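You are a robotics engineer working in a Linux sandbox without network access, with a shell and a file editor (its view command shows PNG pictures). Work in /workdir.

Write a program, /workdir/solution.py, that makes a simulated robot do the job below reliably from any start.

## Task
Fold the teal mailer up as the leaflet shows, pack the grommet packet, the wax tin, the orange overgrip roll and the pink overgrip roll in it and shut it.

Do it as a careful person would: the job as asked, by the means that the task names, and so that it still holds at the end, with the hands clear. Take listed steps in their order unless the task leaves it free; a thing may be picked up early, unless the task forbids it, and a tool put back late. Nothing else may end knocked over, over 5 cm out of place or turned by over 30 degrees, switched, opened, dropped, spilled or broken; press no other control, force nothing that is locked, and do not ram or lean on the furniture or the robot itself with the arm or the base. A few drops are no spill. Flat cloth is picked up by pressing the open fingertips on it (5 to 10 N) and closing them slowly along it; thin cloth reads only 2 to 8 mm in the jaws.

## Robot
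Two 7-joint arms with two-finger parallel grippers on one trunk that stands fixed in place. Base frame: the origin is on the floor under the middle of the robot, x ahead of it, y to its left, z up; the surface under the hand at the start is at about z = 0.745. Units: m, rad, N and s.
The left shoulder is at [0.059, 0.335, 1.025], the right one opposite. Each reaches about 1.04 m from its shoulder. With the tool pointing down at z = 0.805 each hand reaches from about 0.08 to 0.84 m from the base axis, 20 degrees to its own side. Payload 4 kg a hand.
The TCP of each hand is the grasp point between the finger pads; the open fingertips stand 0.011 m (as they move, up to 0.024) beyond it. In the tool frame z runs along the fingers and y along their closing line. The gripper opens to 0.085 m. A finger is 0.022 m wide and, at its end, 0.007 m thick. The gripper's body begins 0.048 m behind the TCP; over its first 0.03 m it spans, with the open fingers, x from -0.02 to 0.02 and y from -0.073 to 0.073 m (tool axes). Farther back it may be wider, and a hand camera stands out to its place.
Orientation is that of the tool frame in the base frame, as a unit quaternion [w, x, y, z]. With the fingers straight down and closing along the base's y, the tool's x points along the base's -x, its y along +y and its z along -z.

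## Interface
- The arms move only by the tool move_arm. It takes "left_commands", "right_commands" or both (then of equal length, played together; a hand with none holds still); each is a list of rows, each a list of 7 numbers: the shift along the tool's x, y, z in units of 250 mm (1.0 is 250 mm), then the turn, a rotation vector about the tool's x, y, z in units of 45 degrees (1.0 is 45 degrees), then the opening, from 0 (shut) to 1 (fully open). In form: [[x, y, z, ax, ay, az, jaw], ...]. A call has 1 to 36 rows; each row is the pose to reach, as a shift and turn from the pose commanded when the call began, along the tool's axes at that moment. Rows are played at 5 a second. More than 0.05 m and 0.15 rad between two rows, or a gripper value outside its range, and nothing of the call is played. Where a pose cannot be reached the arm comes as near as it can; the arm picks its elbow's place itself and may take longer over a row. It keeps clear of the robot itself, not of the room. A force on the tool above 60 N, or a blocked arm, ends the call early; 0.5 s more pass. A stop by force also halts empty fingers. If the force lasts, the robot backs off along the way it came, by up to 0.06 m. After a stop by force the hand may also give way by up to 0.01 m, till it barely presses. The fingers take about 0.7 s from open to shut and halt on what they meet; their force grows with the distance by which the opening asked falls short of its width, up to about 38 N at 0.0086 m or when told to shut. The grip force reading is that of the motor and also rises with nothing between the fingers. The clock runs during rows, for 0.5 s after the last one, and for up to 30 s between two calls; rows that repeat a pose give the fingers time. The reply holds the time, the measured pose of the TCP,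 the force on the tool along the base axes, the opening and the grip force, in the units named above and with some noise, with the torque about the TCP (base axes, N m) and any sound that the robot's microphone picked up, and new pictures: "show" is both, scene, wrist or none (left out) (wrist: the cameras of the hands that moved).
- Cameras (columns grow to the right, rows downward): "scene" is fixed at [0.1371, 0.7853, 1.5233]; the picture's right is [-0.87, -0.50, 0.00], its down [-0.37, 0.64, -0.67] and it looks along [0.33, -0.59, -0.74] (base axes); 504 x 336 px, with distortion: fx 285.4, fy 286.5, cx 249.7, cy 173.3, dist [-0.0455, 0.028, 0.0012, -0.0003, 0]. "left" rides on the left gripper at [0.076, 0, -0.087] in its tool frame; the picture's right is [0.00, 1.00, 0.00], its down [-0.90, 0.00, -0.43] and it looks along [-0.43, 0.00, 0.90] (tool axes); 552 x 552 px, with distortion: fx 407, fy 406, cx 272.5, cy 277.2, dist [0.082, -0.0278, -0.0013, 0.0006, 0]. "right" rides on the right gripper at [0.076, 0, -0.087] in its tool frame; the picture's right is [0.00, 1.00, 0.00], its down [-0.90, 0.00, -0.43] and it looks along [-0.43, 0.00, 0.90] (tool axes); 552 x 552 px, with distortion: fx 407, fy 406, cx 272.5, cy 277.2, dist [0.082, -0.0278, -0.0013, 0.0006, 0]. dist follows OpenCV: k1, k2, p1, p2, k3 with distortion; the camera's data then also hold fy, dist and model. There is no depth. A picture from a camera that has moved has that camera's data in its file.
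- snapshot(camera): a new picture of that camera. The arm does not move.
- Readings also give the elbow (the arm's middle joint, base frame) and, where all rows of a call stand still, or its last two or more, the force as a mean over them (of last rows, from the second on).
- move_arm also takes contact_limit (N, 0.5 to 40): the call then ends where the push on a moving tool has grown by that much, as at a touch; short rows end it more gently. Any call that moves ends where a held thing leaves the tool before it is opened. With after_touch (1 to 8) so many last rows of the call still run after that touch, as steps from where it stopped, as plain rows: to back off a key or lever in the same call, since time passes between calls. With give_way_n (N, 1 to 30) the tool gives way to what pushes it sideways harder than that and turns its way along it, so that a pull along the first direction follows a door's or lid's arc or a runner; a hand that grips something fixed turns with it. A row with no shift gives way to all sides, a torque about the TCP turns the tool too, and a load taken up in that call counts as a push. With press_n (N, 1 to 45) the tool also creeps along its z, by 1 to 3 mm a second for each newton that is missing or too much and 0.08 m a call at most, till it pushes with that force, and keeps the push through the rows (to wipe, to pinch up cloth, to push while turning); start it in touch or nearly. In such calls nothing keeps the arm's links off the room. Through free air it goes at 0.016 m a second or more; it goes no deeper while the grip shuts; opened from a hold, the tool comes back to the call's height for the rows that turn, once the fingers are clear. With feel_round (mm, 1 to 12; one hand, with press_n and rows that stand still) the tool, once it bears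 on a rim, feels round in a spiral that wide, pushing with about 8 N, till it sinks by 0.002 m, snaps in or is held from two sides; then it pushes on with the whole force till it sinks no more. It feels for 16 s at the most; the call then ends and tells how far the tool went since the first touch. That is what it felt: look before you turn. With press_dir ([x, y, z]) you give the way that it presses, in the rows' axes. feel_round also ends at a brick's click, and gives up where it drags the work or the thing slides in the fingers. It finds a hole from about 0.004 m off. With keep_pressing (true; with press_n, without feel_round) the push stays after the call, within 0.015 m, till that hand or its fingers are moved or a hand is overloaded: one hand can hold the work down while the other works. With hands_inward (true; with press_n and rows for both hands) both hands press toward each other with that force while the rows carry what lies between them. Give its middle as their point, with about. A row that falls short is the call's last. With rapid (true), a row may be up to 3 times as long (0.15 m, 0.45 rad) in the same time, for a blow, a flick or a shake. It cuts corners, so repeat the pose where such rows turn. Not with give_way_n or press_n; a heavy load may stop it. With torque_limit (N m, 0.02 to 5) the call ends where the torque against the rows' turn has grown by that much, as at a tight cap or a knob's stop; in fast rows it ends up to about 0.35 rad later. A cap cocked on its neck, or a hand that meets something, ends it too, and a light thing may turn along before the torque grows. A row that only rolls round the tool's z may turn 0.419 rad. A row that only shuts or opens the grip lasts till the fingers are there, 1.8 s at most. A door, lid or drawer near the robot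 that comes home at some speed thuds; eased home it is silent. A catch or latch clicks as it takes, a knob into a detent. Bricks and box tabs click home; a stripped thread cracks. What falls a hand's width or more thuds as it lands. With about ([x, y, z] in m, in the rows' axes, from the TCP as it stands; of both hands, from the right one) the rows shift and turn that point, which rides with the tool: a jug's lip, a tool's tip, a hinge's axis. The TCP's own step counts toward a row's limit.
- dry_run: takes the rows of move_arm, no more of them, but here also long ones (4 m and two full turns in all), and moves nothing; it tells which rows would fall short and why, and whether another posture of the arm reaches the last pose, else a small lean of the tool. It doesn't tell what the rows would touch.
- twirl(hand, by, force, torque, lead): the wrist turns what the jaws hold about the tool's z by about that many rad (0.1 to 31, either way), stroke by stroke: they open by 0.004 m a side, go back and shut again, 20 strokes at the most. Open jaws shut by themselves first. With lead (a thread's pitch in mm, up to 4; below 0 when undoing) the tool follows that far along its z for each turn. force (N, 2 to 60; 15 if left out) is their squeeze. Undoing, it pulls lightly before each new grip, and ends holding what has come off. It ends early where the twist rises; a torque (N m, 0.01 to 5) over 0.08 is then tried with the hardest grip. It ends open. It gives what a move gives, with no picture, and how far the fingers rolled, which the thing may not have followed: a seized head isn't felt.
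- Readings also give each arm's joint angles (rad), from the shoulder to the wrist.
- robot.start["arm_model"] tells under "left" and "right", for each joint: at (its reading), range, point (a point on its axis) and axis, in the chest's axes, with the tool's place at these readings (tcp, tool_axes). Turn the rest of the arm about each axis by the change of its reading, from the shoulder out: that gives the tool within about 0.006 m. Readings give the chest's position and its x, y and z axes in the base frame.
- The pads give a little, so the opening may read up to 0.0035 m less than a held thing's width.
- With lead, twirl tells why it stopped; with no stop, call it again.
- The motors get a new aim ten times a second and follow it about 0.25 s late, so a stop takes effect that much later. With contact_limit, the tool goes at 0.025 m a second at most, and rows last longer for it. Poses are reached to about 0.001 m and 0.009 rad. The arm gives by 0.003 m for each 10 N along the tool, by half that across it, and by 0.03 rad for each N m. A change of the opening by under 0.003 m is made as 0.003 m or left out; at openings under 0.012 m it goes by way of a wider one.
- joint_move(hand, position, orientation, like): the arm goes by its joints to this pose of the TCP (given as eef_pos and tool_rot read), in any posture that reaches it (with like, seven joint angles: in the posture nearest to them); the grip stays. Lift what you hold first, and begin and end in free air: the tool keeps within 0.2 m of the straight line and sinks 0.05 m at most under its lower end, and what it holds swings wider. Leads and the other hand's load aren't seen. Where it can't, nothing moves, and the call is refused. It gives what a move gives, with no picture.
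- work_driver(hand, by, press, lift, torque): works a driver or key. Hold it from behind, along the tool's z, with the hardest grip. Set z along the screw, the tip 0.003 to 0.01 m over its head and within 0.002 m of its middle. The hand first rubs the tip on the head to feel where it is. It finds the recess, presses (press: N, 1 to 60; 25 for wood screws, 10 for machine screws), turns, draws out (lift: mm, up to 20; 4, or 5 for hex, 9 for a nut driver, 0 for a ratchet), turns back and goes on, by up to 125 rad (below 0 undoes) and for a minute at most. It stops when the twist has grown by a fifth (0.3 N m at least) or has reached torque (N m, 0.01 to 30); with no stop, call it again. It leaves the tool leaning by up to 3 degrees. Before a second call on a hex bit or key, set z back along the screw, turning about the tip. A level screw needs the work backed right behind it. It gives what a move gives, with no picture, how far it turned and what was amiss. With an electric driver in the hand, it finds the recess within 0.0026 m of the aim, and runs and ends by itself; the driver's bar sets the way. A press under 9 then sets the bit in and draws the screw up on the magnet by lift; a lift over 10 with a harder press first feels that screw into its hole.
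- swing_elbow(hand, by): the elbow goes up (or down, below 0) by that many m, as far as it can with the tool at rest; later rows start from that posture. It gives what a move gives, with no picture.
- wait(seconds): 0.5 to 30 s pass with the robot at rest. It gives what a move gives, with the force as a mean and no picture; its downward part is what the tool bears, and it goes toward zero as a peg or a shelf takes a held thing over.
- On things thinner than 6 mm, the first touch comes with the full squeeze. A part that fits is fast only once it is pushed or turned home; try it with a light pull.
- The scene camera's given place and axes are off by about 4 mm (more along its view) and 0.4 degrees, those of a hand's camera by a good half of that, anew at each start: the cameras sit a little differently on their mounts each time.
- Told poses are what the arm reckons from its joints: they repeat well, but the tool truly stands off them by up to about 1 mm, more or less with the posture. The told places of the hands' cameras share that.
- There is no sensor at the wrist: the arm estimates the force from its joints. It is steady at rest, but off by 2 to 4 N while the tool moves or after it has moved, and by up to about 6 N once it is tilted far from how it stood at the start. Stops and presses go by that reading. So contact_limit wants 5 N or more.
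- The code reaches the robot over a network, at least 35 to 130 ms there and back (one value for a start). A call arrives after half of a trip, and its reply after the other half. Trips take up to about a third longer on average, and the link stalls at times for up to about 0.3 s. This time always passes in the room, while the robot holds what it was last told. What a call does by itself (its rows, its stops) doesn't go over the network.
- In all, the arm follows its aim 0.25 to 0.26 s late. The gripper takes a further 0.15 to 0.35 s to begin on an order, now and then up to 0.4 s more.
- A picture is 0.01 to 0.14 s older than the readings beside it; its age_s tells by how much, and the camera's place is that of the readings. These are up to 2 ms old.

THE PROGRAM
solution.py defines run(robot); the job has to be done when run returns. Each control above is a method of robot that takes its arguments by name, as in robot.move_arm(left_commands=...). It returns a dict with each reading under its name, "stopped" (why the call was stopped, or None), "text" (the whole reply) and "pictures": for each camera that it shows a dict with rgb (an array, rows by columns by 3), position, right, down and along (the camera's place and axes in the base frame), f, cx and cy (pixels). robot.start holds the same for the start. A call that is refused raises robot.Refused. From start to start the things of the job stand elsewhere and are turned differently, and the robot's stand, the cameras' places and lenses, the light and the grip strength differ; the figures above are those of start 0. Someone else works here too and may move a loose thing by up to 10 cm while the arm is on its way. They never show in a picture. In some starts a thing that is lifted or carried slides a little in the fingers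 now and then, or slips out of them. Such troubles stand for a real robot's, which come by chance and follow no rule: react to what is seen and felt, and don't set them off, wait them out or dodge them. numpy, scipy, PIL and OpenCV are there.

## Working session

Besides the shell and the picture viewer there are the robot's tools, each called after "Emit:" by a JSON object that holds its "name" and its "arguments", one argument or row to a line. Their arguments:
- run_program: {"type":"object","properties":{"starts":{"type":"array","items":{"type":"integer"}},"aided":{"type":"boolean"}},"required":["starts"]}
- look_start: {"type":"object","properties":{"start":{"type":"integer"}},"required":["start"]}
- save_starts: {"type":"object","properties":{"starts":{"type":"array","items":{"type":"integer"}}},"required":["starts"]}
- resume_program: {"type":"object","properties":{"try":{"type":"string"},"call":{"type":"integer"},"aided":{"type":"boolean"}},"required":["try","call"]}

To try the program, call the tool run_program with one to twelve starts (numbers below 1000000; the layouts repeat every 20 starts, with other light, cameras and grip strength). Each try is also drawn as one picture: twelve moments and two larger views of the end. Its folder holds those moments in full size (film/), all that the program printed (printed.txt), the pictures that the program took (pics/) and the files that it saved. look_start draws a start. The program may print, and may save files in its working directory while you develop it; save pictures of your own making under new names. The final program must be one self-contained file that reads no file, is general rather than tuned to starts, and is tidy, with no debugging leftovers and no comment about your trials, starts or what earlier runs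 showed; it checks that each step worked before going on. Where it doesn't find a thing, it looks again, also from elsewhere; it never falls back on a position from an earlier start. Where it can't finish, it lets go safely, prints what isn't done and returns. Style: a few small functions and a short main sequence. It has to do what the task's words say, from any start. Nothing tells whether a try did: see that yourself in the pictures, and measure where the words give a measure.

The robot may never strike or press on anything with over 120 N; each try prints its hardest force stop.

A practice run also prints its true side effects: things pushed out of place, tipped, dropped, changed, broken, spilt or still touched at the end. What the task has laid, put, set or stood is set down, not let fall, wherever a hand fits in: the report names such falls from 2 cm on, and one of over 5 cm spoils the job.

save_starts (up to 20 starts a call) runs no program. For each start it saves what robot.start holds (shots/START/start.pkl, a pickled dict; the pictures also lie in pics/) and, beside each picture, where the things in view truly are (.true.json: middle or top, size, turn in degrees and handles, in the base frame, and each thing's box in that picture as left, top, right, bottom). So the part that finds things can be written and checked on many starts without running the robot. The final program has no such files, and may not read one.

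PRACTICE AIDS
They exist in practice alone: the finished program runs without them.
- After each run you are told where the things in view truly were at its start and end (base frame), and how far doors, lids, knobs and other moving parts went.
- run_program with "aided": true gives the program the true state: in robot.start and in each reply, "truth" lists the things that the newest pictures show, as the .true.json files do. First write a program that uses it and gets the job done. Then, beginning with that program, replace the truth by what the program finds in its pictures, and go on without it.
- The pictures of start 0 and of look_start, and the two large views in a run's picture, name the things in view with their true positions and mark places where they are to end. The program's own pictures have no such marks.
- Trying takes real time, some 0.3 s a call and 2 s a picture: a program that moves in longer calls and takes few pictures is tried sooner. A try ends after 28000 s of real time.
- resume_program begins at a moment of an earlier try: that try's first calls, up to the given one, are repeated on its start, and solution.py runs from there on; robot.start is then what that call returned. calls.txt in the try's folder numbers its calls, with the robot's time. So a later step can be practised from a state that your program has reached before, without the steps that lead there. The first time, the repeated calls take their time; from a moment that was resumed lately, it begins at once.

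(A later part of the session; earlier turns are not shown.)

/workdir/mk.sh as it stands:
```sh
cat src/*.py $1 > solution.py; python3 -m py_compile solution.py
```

```bash
cd /workdir && cat src/7_close.py src/8_main.py; cat dev.py
```

```text
# ---------------------------------------------------------------- shutting

def wing_grip(side, lid, angle, along=87, gap=0):
    """A wing taken from above, the fingers along the lid."""
    wing = wing_panel(lid_panel(lid), side, angle)
    return Pose(wing.at(35, along), aim(-wing.across, -wing.along), gap)


def tuck_grip(lid, angle, x=62, gap=0):
    """The tuck flap taken from its right end."""
    tuck = tuck_panel(lid_panel(lid), angle)
    return Pose(tuck.at(38, x), aim(-X, -tuck.along), gap)


def leave_wing(rig, side, lid):
    clear = wing_grip(side, lid, 89, 120, 15)
    rig.go(side, wing_grip(side, lid, 89), *[wing_grip(side, lid, 89, gap=15)] * 3)
    rig.go(side, clear, Pose(clear.moved(side * 80, 0, 20).tip, wing_grip(side, lid - 15, 89).turn, 15), step=15)


def hold_left_wall(rig):
    held = touching(np.array([-108, 40, 64.5]), Z, tilt(-15, 8, X))
    travel(rig, {LEFT: [Pose([-185, 10, 160], tilt(-15, -5, X + Y)), held.moved(-15, 0, 52), held.moved(z=17)]})
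    hold(rig, LEFT, held, 30, [-0.05, -0.25, -1])


def fold_lid(rig):
    """Folds both wings in, brings them inside the side walls with the lid, and creases the lid and the tuck flap."""
    rig.expected = {"lid": 40, "tuck": 44, "left wing": 87, "right wing": 87}
    lid, tuck = rig.state["lid"], rig.state["tuck"]
    wings = {side: rig.state[name + " wing"] for side, name in SIDE.items()}
    waiting = {side: wing_grip(side, lid, wings[side], 140, 34) for side in SIDE}
    travel(rig, {side: [Pose([side * 170, -20, 225], DOWN, 34), waiting[side].moved(side * 25, -45, 12), waiting[side]]
                 for side in SIDE})
    check_place(rig)
    pinch(rig, {side: [wing_grip(side, lid, wings[side], gap=34)] for side in SIDE})
    rig.together({side: [wing_grip(side, *key) for key in between((lid, wings[side]), (lid, 95), steps=19)[1:]
                         + between((lid, 95), (27, 95), (42, 91), steps=7)[1:]] for side in SIDE})
    leave_wing(rig, RIGHT, 42)
    travel(rig, {RIGHT: [Pose([200, -60, 190], lean(RIGHT, 0, 50), 42), tuck_grip(42, tuck, 130, 42)]})
    pinch(rig, {RIGHT: [tuck_grip(42, tuck, gap=42)]})
    leave_wing(rig, LEFT, 42)
    hold_left_wall(rig)
    rig.go(RIGHT, *(tuck_grip(*key) for key in between((41, tuck), (72, 4), (42, 8), (44, 90), (40, 46), steps=11)[1:]))
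    rig.go(RIGHT, *[tuck_grip(40, 46, gap=21)] * 3, tuck_grip(40, 46, 125, 21), step=15)
    travel(rig, {RIGHT: [Pose([190, -70, 220], lean(RIGHT, 0, 50))]})
    release(rig, LEFT)


def astride(lid, tuck, slope=None, gap=None, clear=0, on_lid=False):
    """Open fingers astride the lid's front edge, one on the tuck flap and one on the lid."""
    front, back = tuck_panel(lid_panel(lid), tuck).at(35, 0, -1.5 - clear), lid_panel(lid).at(80, 0, -1.5)
    if slope is None:
        slope, gap = np.degrees(np.arctan2(*(back - front)[:0:-1])), np.linalg.norm(back - front)
    line, up = swing(Y, Z, slope)
    middle = back - line * gap / 2 if on_lid else front + line * gap / 2
    return Pose(middle + 3 * up, about(X, slope) * tilt(17, 0, -X), gap)


def tuck_in(rig):
    """Folds the tuck flap well under, leads it in behind the front wall and brings the lid most of the way down."""
    rig.expected = {"lid": 84, "tuck": 96, "left wing": 89, "right wing": 89}
    lid, tuck = min(rig.state["lid"], 46) - 1, rig.state["tuck"]
    first = astride(lid, tuck, -3, 75, clear=12)
    travel(rig, {RIGHT: [Pose([150, -70, 230], tilt(35, -5, 0.6 * Y - X), 42), first.moved(30, -10, 35)]})
    check_place(rig)
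    hold_left_wall(rig)
    folding = between((lid, tuck, -3, 75), (lid + 5, 72, 0, 70), (lid / 2 + 30, 96, 3, 60))
    rig.go(RIGHT, first, *(astride(*key) for key in folding), step=6)
    rig.go(RIGHT, *(astride(*key) for key in between((lid / 2 + 30, 96), (55, 120), (64, 121), (72, 115))[1:]), step=6)
    if rig.give(RIGHT) > 7:
        raise Setback("the tuck flap has met the front wall")
    lowering = between((72, 22, 55), (74, 18, 66), (82, 8, 70), (87, 3, 70))[1:]
    rig.go(RIGHT, *(astride(angle, 100, slope, gap, on_lid=True) for angle, slope, gap in lowering), step=6)
    travel(rig, {RIGHT: [rig.aimed(RIGHT).moved(z=45), rig.aimed(RIGHT).moved(60, -10, 120)]})
    release(rig, LEFT)


def reopen_lid(rig):
    """Lifts the lid by the edge of its tuck flap, which has come down outside the front wall."""
    rig.expected = {"lid": 40, "tuck": rig.state["tuck"] + 8, "left wing": 86, "right wing": 86}

    def lifting(lid):
        edge = tuck_panel(lid_panel(lid), rig.state["tuck"]).at(56.5, 52)
        return Pose([edge[0], edge[1] + 4, max(13, edge[2] - 26)], lean(RIGHT, -8, 30))
    path = [lifting(lid) for lid in np.linspace(rig.state["lid"], 42, 12)]
    travel(rig, {RIGHT: [path[0].moved(110, -10, 150), path[0].moved(70, 0, 25)]})
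    check_place(rig)
    hold_left_wall(rig)
    rig.go(RIGHT, path[0].moved(45), *path, path[-1].moved(z=-25), path[-1].moved(80, 0, -25), step=10)
    release(rig, LEFT)


def press_lid(rig):
    """Presses the lid's front down flush."""
    rig.expected = {"lid": 91, "tuck": 89}
    pressing = touching(lid_panel(90).at(108, 10, -1.5), Z, tilt(17, -5, -X))
    travel(rig, {RIGHT: [pressing.moved(60, -20, 130), pressing.moved(z=55)]})
    check_place(rig)
    rig.go(RIGHT, pressing.moved(z=35), pressing.moved(z=-6), step=4)
    rig.go(RIGHT, pressing.moved(z=15), pressing.moved(60, -20, 120), step=15)
# ---------------------------------------------------------------- the job

FOLDING_PLACE, PACKING_PLACE, SHUTTING_PLACE = (446, 308, -81), (440, 240, -82), (540, 165, -87)


def at(rig, place, *step):
    """The step if the mailer stands about at the place for it, else the drag that brings it there."""
    there = np.all(np.abs([rig.state[name] - wanted for name, wanted in zip(PLACE, place)]) < [13, 13, 6])
    return step if there else (drag, place)


def least_ear(rig, side):
    return min(rig.state[f"{SIDE[side]} {end} ear"] for end in ("back", "front"))


def back_wall(rig):
    if rig.state["back"] < 45:
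        return (lift_wing,) if rig.state["left wing"] < 22 else (fold_back,)


def front_wall(rig):
    if rig.state["front"] < 50:
        return at(rig, FOLDING_PLACE, fold_front)


def ears(rig):
    for side in (RIGHT, LEFT):
        if least_ear(rig, side) < 50:
            return at(rig, FOLDING_PLACE, fold_ears, side)


def side_walls(rig):
    sides = [side for side in SIDE if not (locked(rig.state, side) and side in rig.seated)]
    lying = [side for side in sides if rig.state[SIDE[side] + " outer"] < 30]
    if sides:
        return at(rig, FOLDING_PLACE, *((stand_side, lying[0]) if lying else (roll_side, sides[0])))


def packing(rig):
    if waiting := [name for name in THINGS if name not in rig.packed]:
        return at(rig, PACKING_PLACE, pack, min(waiting, key=lambda name: rig.attempts[name] // 2))


def shutting(rig):
    lid, tuck = rig.state["lid"], rig.state["tuck"]
    if min(lid, tuck) < 28:
        return at(rig, SHUTTING_PLACE, fold_lid)
    if lid < 52:
        return (tuck_in,)
    if tuck < 75:
        return (reopen_lid,)
    if lid < 88.5:
        return (press_lid,)


def carry_out(rig, stage):
    """Does the steps that the stage asks for till it asks for none, and looks after each what came of it."""
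    tries = Counter()
    while step := stage(rig):
        tries[step] += 1
        if tries[step] > 5:
            raise Setback(f"the step '{step[0].__name__}' does not work")
        try:
            step[0](rig, *step[1:])
        except Setback as setback:
            print(f"Setback in '{step[0].__name__}': {setback}.")
            back_off(rig)
        look(rig)


def run(robot):
    rig, stages = Rig(robot), [back_wall, front_wall, ears, side_walls, packing, shutting]
    try:
        survey(rig)
        while stages:
            carry_out(rig, stages[0])
            stages.pop(0)
        print("The mailer is folded, packed and shut.")
    except (Setback, robot.Refused) as setback:
        back_off(rig)
        print(f"Not done: {', '.join(stage.__name__.replace('_', ' ') for stage in stages)} ({setback}).")




# ================= dev logging
import inspect, json, time
np.set_printoptions(precision=1, suppress=True, linewidth=250)
LOG = open('log.txt', 'w'); CALLS = [0]; TRUTH = {}; RESUME = None; PACKED = []; STOP = None; SHOW = None; HOW = 'scene'
SHORT = {'back':'B','front':'F','lid':'L','tuck':'K'} | {f'{n} {p}': n[0]+q for n in SIDE.values() for p, q in zip(("back ear", "front ear", "wing", "outer", "top", "inner"), ('be','fe','W','O','T','I'))}
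def say(*a): print(*a, file=LOG, flush=True)
def note_truth(reply):
    t = reply.get('truth') or []
    for x in (t['things'] if isinstance(t, dict) else t):
        n = x['name']
        if n == 'teal mailer': TRUTH.update(x=1000*x['centre'][0], y=1000*x['centre'][1], yaw=x['yaw'], tilt=x['tilt'])
        elif 'now' in x and n.startswith('teal mailer'):
            n = n[12:].replace('lid wing', 'wing').replace('wall top', 'top').replace(' wall', '').replace(' flap', ''); TRUTH[n] = x['now']
        elif n.split()[-1] in ('roll', 'tin', 'packet'): TRUTH[n.split()[0]] = [round(1000*x['centre'][0]), round(1000*x['centre'][1]), round(1000*x['centre'][2]-745), x['yaw'], x['tilt']]
def true_line(): return ' '.join('%s=%.0f' % (SHORT.get(k, k), TRUTH[k]) for k in ['x', 'y', 'yaw', 'tilt'] + HINGES if abs(TRUTH.get(k, 0)) > .6)
def items():
    out = []
    for n in ('grommet', 'wax', 'orange', 'pink'):
        if n in TRUTH:
            t = TRUTH[n]; p = about(Z, -TRUTH['yaw']).apply([t[0]-TRUTH['x'], t[1]-TRUTH['y'], t[2]]); out.append('%s %.0f,%.0f,%.0f y%.0f t%.0f' % (n, *p, t[3]-TRUTH['yaw'], t[4]))
    return ' | '.join(out)
def where():
    f = [f for f in inspect.stack(0)[2:] if f.function not in ('play', 'together', 'go', 'travel', 'move_arm', 'reset', '<listcomp>', 'pictures_from')]
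    return '%s:%d' % (f[0].function, f[0].lineno)
class Spy:
    def __init__(s, robot): s.r = robot; s.start = robot.start; s.Refused = robot.Refused; s.rig = None
    def move_arm(s, **k):
        w = where()
        if SHOW and w.split(':')[0] in SHOW: k['show'] = HOW
        o = s.r.move_arm(**k); CALLS[0] += 1; s.w = w; s.k = k; s.o = o
        return o
    def joint_move(s, **k):
        CALLS[0] += 1; o = s.r.joint_move(**k)
        if CALLS[0] < 3 or o['stopped']: say('#%d joint_move' % CALLS[0], k['hand'], o['time'], o[k['hand']+'_joint angles'], o['stopped'])
        return o
    def snapshot(s, **k):
        CALLS[0] += 1; o = s.r.snapshot(**k); note_truth(o); return o
    def __getattr__(s, n): return getattr(s.r, n)
_play = Rig.play
def play(self, rows, **options):
    try: _play(self, rows, **options)
    finally:
        s = self.robot; o = self.reply; out = []
        for h in SIDE:
            if h in rows or h in self.holds:
                m = self.measured(h); a = self.to_mailer(rows[h][-1]) if h in rows else self.aimed(h); q = o[SIDE[h]+'_joint angles']
                out.append('%s%s' % (SIDE[h][0].upper(), '%s d%s g%.0f' % (m.tip.round().astype(int), m.tip-a.tip, m.gap) if h in rows else 'hold') + ' F%s' % about(Z, -self.state['yaw']).apply(o[SIDE[h]+'_ft_force']).round().astype(int) + (' q%s' % q if abs(q[6]) > 2.95 or abs(q[5]) > 1.95 or not .15 < q[3] < 2.45 else ''))
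        extra = [l[:260] for l in o['text'].split('\n') if not l.startswith(('left_', 'right_', 'chest', 'time', 'left joints', 'right joints', 'truth', 'stops so far'))]
        if s.k.get('show'): note_truth(o); extra.append('TRUE ' + true_line())
        say('#%d' % CALLS[0], s.w, *out, *extra)
Rig.play = play
def report(name, f):
    def g(rig, *a):
        if name == 'survey' and RESUME:
            rig.state = RESUME; rig.packed = set(PACKED); rig.seated = {s for s in SIDE if locked(RESUME, s)}
            for c in ('scene', 'left', 'right'): rig.greys[c] = table_grey(rig.robot.snapshot(camera=c)['pictures'][c]['rgb'])
            return look(rig)
        t = time.process_time(); before = dict(rig.state); ex = dict(rig.expected)
        try: return f(rig, *a)
        finally:
            st = rig.state; d = ' '.join('%s%+.1f' % (SHORT.get(k, k), st[k]-TRUTH[k]) for k in ['x', 'y', 'yaw'] + HINGES if k in TRUTH and (k in PLACE or abs(st[k]-TRUTH[k]) > 2.5))
            say('==%s #%d t=%.0f cpu=%.1f' % (name, CALLS[0], rig.reply['time'], time.process_time()-t), 'TRUE', true_line(), '| ERR' if TRUTH else '', d if TRUTH else ' '.join('%s=%.0f' % (SHORT.get(k, k), st[k]) for k in ['x', 'y', 'yaw'] + HINGES if abs(st[k]) > 1))
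            if 'x' in TRUTH and locked(st, RIGHT): say('   items', items())
            say('   joints', *[rig.reply[n+'_'+k] for n in SIDE.values() for k in ('joint angles', 'elbow')])
            open('states.txt', 'a').write(json.dumps(dict(call=CALLS[0], name=name, before=before, expected=ex, state=st, truth=TRUTH)) + '\n')
            if STOP and STOP(rig): raise SystemExit
    return g
look = report('look', look); survey = report('survey', survey)
_sight = sight
def sight(rig, thing, pose, near=None):
    spot = _sight(rig, thing, pose, near); t = TRUTH.get(thing.name.split()[0]); r = spot and rig.to_room(spot)
    say('~~sight #%d' % CALLS[0], thing.name, r and (r.tip, round(np.degrees(r.turn.as_rotvec()[2]))), 'true', t, 'err', r and t and r.tip + thing.height / 2 * Z - t[:3])
    return spot
_go = Rig.go; SPLIT = {}
def go(self, hand, *poses, **options):
    n = SPLIT.get(inspect.currentframe().f_back.f_code.co_name)
    for k in range(0, len(poses), n or 999): _go(self, hand, *poses[k:k + (n or 999)], **options)
Rig.go = go
_back_off = back_off; SETBACKS = [0]; MAXSET = 2
def back_off(rig):
    _back_off(rig); SETBACKS[0] += 1
    if SETBACKS[0] == MAXSET: look(rig); raise SystemExit
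_run = run
V = {}; VARIANTS = {}
def run(robot):
    note_truth(robot.start); V.update(VARIANTS.get(round(TRUTH.get('x', 0)), next(iter(VARIANTS.values()), {}))); say('variant', V)
    with suppress(SystemExit): _run(Spy(robot))
```

```bash
cd /workdir && sh mk.sh dev.py; echo "MAXSET=8; SHOW={'crease_top','tuck_in'}" >> solution.py; python3 -c "import solution"; cat summ.py; cat lq
```

```text
import sys,glob,re
for d in sorted(glob.glob(f'runs/{sys.argv[1]}*')):
    L=open(d+'/log.txt').read().split('\n'); out=[]; last=None; seq=''
    for l in L:
        m=re.match(r'#(\d+) (\w+):',l)
        if not m or m[1]==last: continue
        last=m[1]; w=m[2]; c=l.count('click')
        seq+={'squeeze_side':'q','seat_tabs':'s','press_ridge':'P|'}.get(w,'')+('*%d'%c if c else '')
        if w=='crease_top' and 'TRUE' in l:
            s='l' if ' L[' in l else 'r'; g=lambda k:(re.search(' '+s+k+r'=(\d+)',l) or [0,'?'])[1]; out.append(f'{s}{g("T")}/{g("I")}')
        if w=='tuck_in' and 'TRUE' in l and 'Lhold' in l: out.append('L%s/K%s'%tuple((re.search(' '+k+r'=(\d+)',l) or [0,'?'])[1] for k in 'LK'))
    it=[l for l in L if l.startswith('   items')]
    print(d[5:],seq,' '.join(out),'looks',sum(l.startswith('==look') for l in L),'stops',sum('stopped in' in l for l in L)); print('    ',it[-3][9:] if len(it)>2 else '')
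#!/bin/sh
# lq RUN PATTERN : terse log
W=500 N=900 /workdir/lg "$1" "$2" | sed -E 's/ q\[[^]]*\]//g; s/ (tilt|lbe|lfe|rbe|rfe)=[-0-9]*//g' | sed -E "s/ (${X:-zz})=[-0-9]*//g" | cut -c1-${C:-220} | tail -${T:-40}
```

Emit:
{"name": "run_program", "arguments": {
  "starts": [100,101,102,104,106,108,109,111,113,117,118,119],
  "aided": true
}}

```text
start 100: the program ran to its end; ended at 783 s after 464 calls; force stops 0; side effects: none; picture: runs/068_start100/film.png
truly, at the start (base frame, m): teal mailer middle [0.356, 0.292, 0.746], turned -71.0 degrees; grommet packet middle [0.403, -0.127, 0.765], turned -50.0 degrees; teal mailer inside top [0.36, 0.293, 0.748], turned -71.0 degrees; wax tin middle [0.453, -0.195, 0.764], turned -54.0 degrees; orange overgrip roll middle [0.322, -0.187, 0.767], turned -54.0 degrees; pink overgrip roll middle [0.372, -0.254, 0.767], turned -34.0 degrees; order board middle [0.389, -0.19, 0.749], turned -54.0 degrees; teal mailer back wall middle [0.449, 0.323, 0.746], turned to -0.0 degrees (shut 90.0, open 0.0); teal mailer right back ear middle [0.49, 0.2, 0.746], turned to 0.0 degrees (shut 90.0, open 0.0); teal mailer right lid wing middle [0.579, 0.246, 0.746], turned to 0.0 degrees (shut 90.0, open 0.0); teal mailer lid middle [0.54, 0.355, 0.746], turned to 0.0 degrees (shut 90.0, open 0.0); red scrap tray middle [0.491, -0.425, 0.759], turned -90.0 degrees; teal mailer right outer wall middle [0.4, 0.164, 0.746], turned to 0.0 degrees (shut 90.0, open 0.0); teal mailer right wall top middle [0.411, 0.131, 0.746], turned to 0.0 degrees (shut 90.0, open 0.0); teal mailer right inner wall middle [0.422, 0.098, 0.746], turned to 0.0 degrees (shut 90.0, open 0.0); teal mailer left back ear middle [0.406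, 0.446, 0.746], turned to 0.0 degrees (shut 90.0, open 0.0)
truly, at the end (base frame, m): teal mailer middle [0.544, 0.165, 0.746], turned -86.0 degrees; teal mailer right wall top middle [0.55, 0.065, 0.809], turned to 92.6 degrees (shut 90.0, open 0.0); teal mailer left wall top middle [0.537, 0.265, 0.809], turned to 91.6 degrees (shut 90.0, open 0.0); teal mailer right lid wing middle [0.549, 0.072, 0.784], turned to 89.0 degrees (shut 90.0, open 0.0); teal mailer right front ear middle [0.513, 0.062, 0.777], turned to 89.6 degrees (shut 90.0, open 0.0); teal mailer left lid wing middle [0.537, 0.257, 0.784], turned to 89.0 degrees (shut 90.0, open 0.0); teal mailer right outer wall middle [0.551, 0.061, 0.778], turned to 89.6 degrees (shut 90.0, open 0.0); teal mailer lid middle [0.544, 0.165, 0.808], turned to 90.5 degrees (shut 90.0, open 0.0); teal mailer right inner wall middle [0.55, 0.068, 0.778], turned to 86.7 degrees (shut 90.0, open 0.0); teal mailer left front ear middle [0.5, 0.262, 0.777], turned to 89.6 degrees (shut 90.0, open 0.0); teal mailer left outer wall middle [0.537, 0.268, 0.778], turned to 89.6 degrees (shut 90.0, open 0.0); teal mailer left inner wall middle [0.537, 0.261, 0.778], turned to 87.8 degrees (shut 90.0, open 0.0); teal mailer tuck flap middle [0.48, 0.16, 0.778], turned to 89.1 degrees (shut 90.0, open 0.0); teal mailer front wall middle [0.477, 0.16, 0.778], turned to 89.3 degrees (shut 90.0, open 0.0); teal mailer back wall middle [0.61, 0.169, 0.778], turned to 90.9 degrees (shut 90.0, open 0.0); mailer leaflet middle [0.798, 0.293, 0.878], turned -91.0 degrees
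truly, parts that move: teal mailer back wall turns from 90 (shut) to 0 (open) degrees: -0 at the start, -0.1 to 95.4 on the way, 90.9 at the end; teal mailer right back ear turns from 90 (shut) to 0 (open) degrees: 0 at the start, -1.2 to 154.6 on the way, 89.6 at the end; teal mailer right lid wing turns from 90 (shut) to 0 (open) degrees: 0 at the start, 0 to 90.9 on the way, 89 at the end; teal mailer lid turns from 90 (shut) to 0 (open) degrees: 0 at the start, -2.2 to 90.5 on the way, 90.5 at the end; teal mailer right outer wall turns from 90 (shut) to 0 (open) degrees: 0 at the start, -0.1 to 90.4 on the way, 89.6 at the end; teal mailer right wall top turns from 90 (shut) to 0 (open) degrees: 0 at the start, 0 to 99.3 on the way, 92.6 at the end; teal mailer right inner wall turns from 90 (shut) to 0 (open) degrees: 0 at the start, 0 to 105.2 on the way, 86.7 at the end; teal mailer left back ear turns from 90 (shut) to 0 (open) degrees: 0 at the start, -1.2 to 155.7 on the way, 90 at the end
The mailer is folded, packed and shut.

start 101: the program ran to its end; ended at 744 s after 441 calls; force stops 0; side effects: none; picture: runs/068_start101/film.png
truly, at the start (base frame, m): teal mailer middle [0.409, 0.298, 0.746], turned -81.0 degrees; grommet packet middle [0.509, -0.232, 0.765], turned 163.0 degrees; teal mailer inside top [0.413, 0.299, 0.748], turned -81.0 degrees; wax tin middle [0.431, -0.201, 0.764], turned 159.0 degrees; orange overgrip roll middle [0.545, -0.139, 0.767], turned 159.0 degrees; pink overgrip roll middle [0.467, -0.108, 0.767], turned 179.0 degrees; teal mailer back wall middle [0.506, 0.314, 0.746], turned to -0.0 degrees (shut 90.0, open 0.0); teal mailer lid middle [0.601, 0.33, 0.746], turned to 0.0 degrees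 (shut 90.0, open 0.0); teal mailer left lid wing middle [0.584, 0.444, 0.746], turned to 0.0 degrees (shut 90.0, open 0.0); teal mailer left back ear middle [0.484, 0.442, 0.746], turned to 0.0 degrees (shut 90.0, open 0.0); teal mailer right lid wing middle [0.621, 0.216, 0.746], turned to 0.0 degrees (shut 90.0, open 0.0); teal mailer right back ear middle [0.526, 0.186, 0.746], turned to 0.0 degrees (shut 90.0, open 0.0); teal mailer tuck flap middle [0.693, 0.345, 0.746], turned to -0.0 degrees (shut 90.0, open 0.0); teal mailer left outer wall middle [0.387, 0.432, 0.746], turned to 0.0 degrees (shut 90.0, open 0.0); teal mailer right outer wall middle [0.431, 0.165, 0.746], turned to 0.0 degrees (shut 90.0, open 0.0); teal mailer left wall top middle [0.382, 0.466, 0.746], turned to 0.0 degrees (shut 90.0, open 0.0)
truly, at the end (base frame, m): teal mailer middle [0.543, 0.165, 0.746], turned -86.0 degrees; teal mailer right wall top middle [0.549, 0.065, 0.809], turned to 92.6 degrees (shut 90.0, open 0.0); teal mailer left wall top middle [0.536, 0.265, 0.809], turned to 91.5 degrees (shut 90.0, open 0.0); teal mailer right lid wing middle [0.548, 0.072, 0.785], turned to 89.0 degrees (shut 90.0, open 0.0); teal mailer right front ear middle [0.512, 0.062, 0.777], turned to 89.6 degrees (shut 90.0, open 0.0); teal mailer left lid wing middle [0.536, 0.257, 0.785], turned to 89.0 degrees (shut 90.0, open 0.0); teal mailer right outer wall middle [0.549, 0.061, 0.778], turned to 89.6 degrees (shut 90.0, open 0.0); teal mailer lid middle [0.543, 0.165, 0.808], turned to 89.9 degrees (shut 90.0, open 0.0); teal mailer left front ear middle [0.499, 0.262, 0.777], turned to 89.6 degrees (shut 90.0, open 0.0); teal mailer right inner wall middle [0.549, 0.068, 0.778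], turned to 86.7 degrees (shut 90.0, open 0.0); teal mailer left outer wall middle [0.536, 0.268, 0.778], turned to 89.6 degrees (shut 90.0, open 0.0); teal mailer left inner wall middle [0.536, 0.261, 0.778], turned to 87.8 degrees (shut 90.0, open 0.0); teal mailer tuck flap middle [0.479, 0.161, 0.779], turned to 89.8 degrees (shut 90.0, open 0.0); teal mailer front wall middle [0.476, 0.16, 0.778], turned to 89.2 degrees (shut 90.0, open 0.0); teal mailer back wall middle [0.608, 0.169, 0.778], turned to 91.1 degrees (shut 90.0, open 0.0); order board middle [0.487, -0.172, 0.749], turned 159.0 degrees
truly, parts that move: teal mailer back wall turns from 90 (shut) to 0 (open) degrees: -0 at the start, -0 to 93.7 on the way, 91.1 at the end; teal mailer lid turns from 90 (shut) to 0 (open) degrees: 0 at the start, -3 to 89.9 on the way, 89.9 at the end; teal mailer left lid wing turns from 90 (shut) to 0 (open) degrees: 0 at the start, 0 to 90.5 on the way, 89 at the end; teal mailer left back ear turns from 90 (shut) to 0 (open) degrees: 0 at the start, -1.2 to 156.5 on the way, 90 at the end; teal mailer right lid wing turns from 90 (shut) to 0 (open) degrees: 0 at the start, 0 to 90.6 on the way, 89 at the end; teal mailer right back ear turns from 90 (shut) to 0 (open) degrees: 0 at the start, -1.2 to 155.4 on the way, 89.6 at the end; teal mailer tuck flap turns from 90 (shut) to 0 (open) degrees: -0 at the start, -0 to 115.8 on the way, 89.8 at the end; teal mailer left outer wall turns from 90 (shut) to 0 (open) degrees: 0 at the start, 0 to 92.8 on the way, 89.6 at the end
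The mailer is folded, packed and shut.

start 102: the program ran to its end; ended at 780 s after 460 calls; force stops 0; side effects: none; picture: runs/068_start102/film.png
truly, at the start (base frame, m): teal mailer middle [0.363, 0.178, 0.746], turned -99.0 degrees; grommet packet middle [0.522, -0.2, 0.765], turned -177.0 degrees; teal mailer inside top [0.367, 0.177, 0.748], turned -99.0 degrees; wax tin middle [0.438, -0.198, 0.764], turned 179.0 degrees; orange overgrip roll middle [0.524, -0.1, 0.767], turned 179.0 degrees; pink overgrip roll middle [0.44, -0.098, 0.767], turned -161.0 degrees; order board middle [0.481, -0.151, 0.749], turned 179.0 degrees; teal mailer back wall middle [0.46, 0.163, 0.746], turned to -0.0 degrees (shut 90.0, open 0.0); teal mailer left back ear middle [0.478, 0.291, 0.746], turned to 0.0 degrees (shut 90.0, open 0.0); teal mailer left outer wall middle [0.384, 0.311, 0.746], turned to 0.0 degrees (shut 90.0, open 0.0); teal mailer front wall middle [0.267, 0.192, 0.746], turned to 0.0 degrees (shut 90.0, open 0.0); teal mailer lid middle [0.556, 0.148, 0.746], turned to 0.0 degrees (shut 90.0, open 0.0); teal mailer left wall top middle [0.389, 0.345, 0.746], turned to 0.0 degrees (shut 90.0, open 0.0); teal mailer right inner wall middle [0.333, -0.024, 0.746], turned to 0.0 degrees (shut 90.0, open 0.0); teal mailer right back ear middle [0.439, 0.035, 0.746], turned to 0.0 degrees (shut 90.0, open 0.0); teal mailer right outer wall middle [0.343, 0.044, 0.746], turned to 0.0 degrees (shut 90.0, open 0.0)
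truly, at the end (base frame, m): teal mailer middle [0.547, 0.165, 0.746], turned -85.0 degrees; teal mailer right wall top middle [0.556, 0.065, 0.809], turned to 92.0 degrees (shut 90.0, open 0.0); teal mailer left wall top middle [0.537, 0.264, 0.809], turned to 92.0 degrees (shut 90.0, open 0.0); teal mailer right lid wing middle [0.555, 0.073, 0.784], turned to 89.0 degrees (shut 90.0, open 0.0); teal mailer right front ear middle [0.519, 0.061, 0.777], turned to 89.6 degrees (shut 90.0, open 0.0); teal mailer left lid wing middle [0.538, 0.257, 0.784], turned to 89.0 degrees (shut 90.0, open 0.0); teal mailer right outer wall middle [0.556, 0.062, 0.778], turned to 89.6 degrees (shut 90.0, open 0.0); teal mailer left front ear middle [0.501, 0.261, 0.777], turned to 89.6 degrees (shut 90.0, open 0.0); teal mailer right inner wall middle [0.556, 0.069, 0.778], turned to 87.4 degrees (shut 90.0, open 0.0); teal mailer lid middle [0.547, 0.165, 0.807], turned to 90.7 degrees (shut 90.0, open 0.0); teal mailer left outer wall middle [0.537, 0.268, 0.778], turned to 89.6 degrees (shut 90.0, open 0.0); teal mailer left inner wall middle [0.538, 0.261, 0.778], turned to 87.3 degrees (shut 90.0, open 0.0); teal mailer front wall middle [0.48, 0.158, 0.778], turned to 89.2 degrees (shut 90.0, open 0.0); teal mailer tuck flap middle [0.483, 0.159, 0.777], turned to 88.9 degrees (shut 90.0, open 0.0); teal mailer back wall middle [0.612, 0.171, 0.778], turned to 91.1 degrees (shut 90.0, open 0.0); order board middle [0.481, -0.151, 0.749], turned 179.0 degrees
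truly, parts that move: teal mailer back wall turns from 90 (shut) to 0 (open) degrees: -0 at the start, -0.1 to 93.2 on the way, 91.1 at the end; teal mailer left back ear turns from 90 (shut) to 0 (open) degrees: 0 at the start, -1.2 to 155.6 on the way, 89.7 at the end; teal mailer left outer wall turns from 90 (shut) to 0 (open) degrees: 0 at the start, 0 to 92.8 on the way, 89.6 at the end; teal mailer front wall turns from 90 (shut) to 0 (open) degrees: 0 at the start, 0 to 90.4 on the way, 89.2 at the end; teal mailer lid turns from 90 (shut) to 0 (open) degrees: 0 at the start, -1.6 to 90.7 on the way, 90.7 at the end; teal mailer left wall top turns from 90 (shut) to 0 (open) degrees: 0 at the start, -1.3 to 99.1 on the way, 92 at the end; teal mailer right inner wall turns from 90 (shut) to 0 (open) degrees: 0 at the start, 0 to 104.5 on the way, 87.4 at the end; teal mailer right back ear turns from 90 (shut) to 0 (open) degrees: 0 at the start, -1.2 to 155.9 on the way, 89.6 at the end
Setback in 'pack': the fingers missed the orange overgrip roll.
The mailer is folded, packed and shut.

start 104: the program ran to its end; ended at 760 s after 440 calls; force stops 0; side effects: none; picture: runs/068_start104/film.png
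truly, at the start (base frame, m): teal mailer middle [0.362, 0.251, 0.746], turned -81.0 degrees; grommet packet middle [0.311, -0.186, 0.765], turned -4.0 degrees; teal mailer inside top [0.366, 0.251, 0.748], turned -81.0 degrees; wax tin middle [0.394, -0.198, 0.764], turned -8.0 degrees; orange overgrip roll middle [0.297, -0.285, 0.767], turned -8.0 degrees; pink overgrip roll middle [0.38, -0.297, 0.767], turned 12.0 degrees; teal mailer right back ear middle [0.479, 0.138, 0.746], turned to 0.0 degrees (shut 90.0, open 0.0); teal mailer right lid wing middle [0.574, 0.168, 0.746], turned to 0.0 degrees (shut 90.0, open 0.0); red scrap tray middle [0.491, -0.475, 0.759], turned -90.0 degrees; teal mailer right outer wall middle [0.384, 0.117, 0.746], turned to 0.0 degrees (shut 90.0, open 0.0); teal mailer right wall top middle [0.39, 0.083, 0.746], turned to 0.0 degrees (shut 90.0, open 0.0); teal mailer back wall middle [0.459, 0.267, 0.746], turned to -0.0 degrees (shut 90.0, open 0.0); teal mailer lid middle [0.554, 0.282, 0.746], turned to 0.0 degrees (shut 90.0, open 0.0); teal mailer right inner wall middle [0.395, 0.049, 0.746], turned to 0.0 degrees (shut 90.0, open 0.0); order board middle [0.346, -0.239, 0.749], turned -8.0 degrees; teal mailer tuck flap middle [0.646, 0.297, 0.746], turned to -0.0 degrees (shut 90.0, open 0.0)
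truly, at the end (base frame, m): teal mailer middle [0.545, 0.166, 0.746], turned -86.0 degrees; teal mailer right wall top middle [0.552, 0.066, 0.809], turned to 92.5 degrees (shut 90.0, open 0.0); teal mailer left wall top middle [0.538, 0.266, 0.809], turned to 91.5 degrees (shut 90.0, open 0.0); teal mailer right lid wing middle [0.55, 0.073, 0.785], turned to 89.0 degrees (shut 90.0, open 0.0); teal mailer right front ear middle [0.515, 0.063, 0.777], turned to 89.6 degrees (shut 90.0, open 0.0); teal mailer left lid wing middle [0.538, 0.258, 0.785], turned to 89.0 degrees (shut 90.0, open 0.0); teal mailer right outer wall middle [0.552, 0.062, 0.778], turned to 89.6 degrees (shut 90.0, open 0.0); teal mailer left front ear middle [0.501, 0.263, 0.777], turned to 89.6 degrees (shut 90.0, open 0.0); teal mailer lid middle [0.545, 0.166, 0.808], turned to 90.1 degrees (shut 90.0, open 0.0); teal mailer right inner wall middle [0.551, 0.069, 0.778], turned to 86.8 degrees (shut 90.0, open 0.0); teal mailer left outer wall middle [0.537, 0.269, 0.778], turned to 89.6 degrees (shut 90.0, open 0.0); teal mailer left inner wall middle [0.538, 0.262, 0.778], turned to 87.9 degrees (shut 90.0, open 0.0); teal mailer tuck flap middle [0.481, 0.161, 0.779], turned to 89.5 degrees (shut 90.0, open 0.0); teal mailer front wall middle [0.478, 0.161, 0.778], turned to 89.2 degrees (shut 90.0, open 0.0); teal mailer back wall middle [0.61, 0.17, 0.778], turned to 91.0 degrees (shut 90.0, open 0.0); mailer leaflet middle [0.816, 0.21, 0.878], turned -85.0 degrees
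truly, parts that move: teal mailer right back ear turns from 90 (shut) to 0 (open) degrees: 0 at the start, -1.2 to 155 on the way, 89.6 at the end; teal mailer right lid wing turns from 90 (shut) to 0 (open) degrees: 0 at the start, 0 to 90.5 on the way, 89 at the end; teal mailer right outer wall turns from 90 (shut) to 0 (open) degrees: 0 at the start, 0 to 90.4 on the way, 89.6 at the end; teal mailer right wall top turns from 90 (shut) to 0 (open) degrees: 0 at the start, -0.5 to 98.9 on the way, 92.5 at the end; teal mailer back wall turns from 90 (shut) to 0 (open) degrees: -0 at the start, -0.1 to 93.9 on the way, 91 at the end; teal mailer lid turns from 90 (shut) to 0 (open) degrees: 0 at the start, -2.1 to 90.1 on the way, 90.1 at the end; teal mailer right inner wall turns from 90 (shut) to 0 (open) degrees: 0 at the start, 0 to 101.2 on the way, 86.8 at the end; teal mailer tuck flap turns from 90 (shut) to 0 (open) degrees: -0 at the start, -0 to 115.2 on the way, 89.5 at the end
The mailer is folded, packed and shut.

start 106: the program ran to its end; ended at 795 s after 474 calls; force stops 0; side effects: none; picture: runs/068_start106/film.png
truly, at the start (base frame, m): teal mailer middle [0.414, 0.23, 0.746], turned -68.0 degrees; grommet packet middle [0.429, -0.111, 0.765], turned -58.0 degrees; teal mailer inside top [0.418, 0.231, 0.748], turned -68.0 degrees; wax tin middle [0.469, -0.185, 0.764], turned -62.0 degrees; orange overgrip roll middle [0.341, -0.158, 0.767], turned -62.0 degrees; pink overgrip roll middle [0.381, -0.232, 0.767], turned -42.0 degrees; teal mailer right outer wall middle [0.464, 0.104, 0.746], turned to 0.0 degrees (shut 90.0, open 0.0); teal mailer right wall top middle [0.477, 0.072, 0.746], turned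 to 0.0 degrees (shut 90.0, open 0.0); teal mailer right front ear middle [0.372, 0.073, 0.746], turned to -0.0 degrees (shut 90.0, open 0.0); teal mailer right back ear middle [0.552, 0.145, 0.746], turned to 0.0 degrees (shut 90.0, open 0.0); teal mailer front wall middle [0.323, 0.194, 0.746], turned to 0.0 degrees (shut 90.0, open 0.0); teal mailer right inner wall middle [0.489, 0.04, 0.746], turned to 0.0 degrees (shut 90.0, open 0.0); teal mailer back wall middle [0.505, 0.266, 0.746], turned to -0.0 degrees (shut 90.0, open 0.0); order board middle [0.407, -0.17, 0.749], turned -62.0 degrees; teal mailer right lid wing middle [0.639, 0.195, 0.746], turned to 0.0 degrees (shut 90.0, open 0.0); teal mailer left outer wall middle [0.364, 0.355, 0.746], turned to 0.0 degrees (shut 90.0, open 0.0)
truly, at the end (base frame, m): teal mailer middle [0.543, 0.164, 0.746], turned -86.0 degrees; teal mailer right wall top middle [0.55, 0.064, 0.809], turned to 91.7 degrees (shut 90.0, open 0.0); teal mailer left wall top middle [0.536, 0.264, 0.809], turned to 90.8 degrees (shut 90.0, open 0.0); teal mailer right lid wing middle [0.548, 0.071, 0.784], turned to 89.0 degrees (shut 90.0, open 0.0); teal mailer right front ear middle [0.513, 0.061, 0.777], turned to 89.6 degrees (shut 90.0, open 0.0); teal mailer left lid wing middle [0.536, 0.256, 0.784], turned to 89.0 degrees (shut 90.0, open 0.0); teal mailer right outer wall middle [0.55, 0.06, 0.778], turned to 89.6 degrees (shut 90.0, open 0.0); teal mailer left front ear middle [0.499, 0.261, 0.777], turned to 89.6 degrees (shut 90.0, open 0.0); teal mailer lid middle [0.543, 0.164, 0.808], turned to 90.2 degrees (shut 90.0, open 0.0); teal mailer right inner wall middle [0.549, 0.068, 0.778], turned to 87.6 degrees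 (shut 90.0, open 0.0); teal mailer left outer wall middle [0.536, 0.267, 0.778], turned to 89.6 degrees (shut 90.0, open 0.0); teal mailer left inner wall middle [0.536, 0.26, 0.778], turned to 88.5 degrees (shut 90.0, open 0.0); teal mailer tuck flap middle [0.479, 0.159, 0.778], turned to 89.4 degrees (shut 90.0, open 0.0); teal mailer front wall middle [0.476, 0.159, 0.778], turned to 89.1 degrees (shut 90.0, open 0.0); teal mailer back wall middle [0.609, 0.168, 0.778], turned to 91.2 degrees (shut 90.0, open 0.0); mailer leaflet middle [0.868, 0.114, 0.878], turned -101.0 degrees
truly, parts that move: teal mailer right outer wall turns from 90 (shut) to 0 (open) degrees: 0 at the start, 0 to 90.4 on the way, 89.6 at the end; teal mailer right wall top turns from 90 (shut) to 0 (open) degrees: 0 at the start, 0 to 99 on the way, 91.7 at the end; teal mailer right front ear turns from 90 (shut) to 0 (open) degrees: -0 at the start, -0.9 to 153.4 on the way, 89.6 at the end; teal mailer right back ear turns from 90 (shut) to 0 (open) degrees: 0 at the start, -1.2 to 153.6 on the way, 89.6 at the end; teal mailer front wall turns from 90 (shut) to 0 (open) degrees: 0 at the start, 0 to 91 on the way, 89.1 at the end; teal mailer right inner wall turns from 90 (shut) to 0 (open) degrees: 0 at the start, 0 to 105.4 on the way, 87.6 at the end; teal mailer back wall turns from 90 (shut) to 0 (open) degrees: -0 at the start, -0.1 to 95.7 on the way, 91.2 at the end; teal mailer right lid wing turns from 90 (shut) to 0 (open) degrees: 0 at the start, 0 to 91.2 on the way, 89 at the end
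Setback in 'pack': something is in the way at the grommet packet.
Setback in 'pack': something is in the way at the grommet packet.
The mailer is folded, packed and shut.

start 108: the program ran to its end; ended at 783 s after 454 calls; force stops 0; side effects: none; picture: runs/068_start108/film.png
truly, at the start (base frame, m): teal mailer middle [0.361, 0.313, 0.746], turned -85.0 degrees; grommet packet middle [0.426, -0.178, 0.765], turned -134.0 degrees; teal mailer inside top [0.365, 0.313, 0.748], turned -85.0 degrees; wax tin middle [0.363, -0.234, 0.764], turned -138.0 degrees; orange overgrip roll middle [0.359, -0.104, 0.767], turned -138.0 degrees; pink overgrip roll middle [0.296, -0.16, 0.767], turned -118.0 degrees; order board middle [0.362, -0.17, 0.749], turned -138.0 degrees; teal mailer back wall middle [0.459, 0.321, 0.746], turned to -0.0 degrees (shut 90.0, open 0.0); teal mailer right back ear middle [0.468, 0.191, 0.746], turned to 0.0 degrees (shut 90.0, open 0.0); teal mailer right lid wing middle [0.566, 0.214, 0.746], turned to 0.0 degrees (shut 90.0, open 0.0); teal mailer lid middle [0.555, 0.329, 0.746], turned to 0.0 degrees (shut 90.0, open 0.0); teal mailer right outer wall middle [0.372, 0.178, 0.746], turned to 0.0 degrees (shut 90.0, open 0.0); teal mailer right wall top middle [0.375, 0.143, 0.746], turned to 0.0 degrees (shut 90.0, open 0.0); teal mailer right inner wall middle [0.378, 0.109, 0.746], turned to 0.0 degrees (shut 90.0, open 0.0); teal mailer tuck flap middle [0.647, 0.337, 0.746], turned to -0.0 degrees (shut 90.0, open 0.0); teal mailer left back ear middle [0.446, 0.45, 0.746], turned to 0.0 degrees (shut 90.0, open 0.0)
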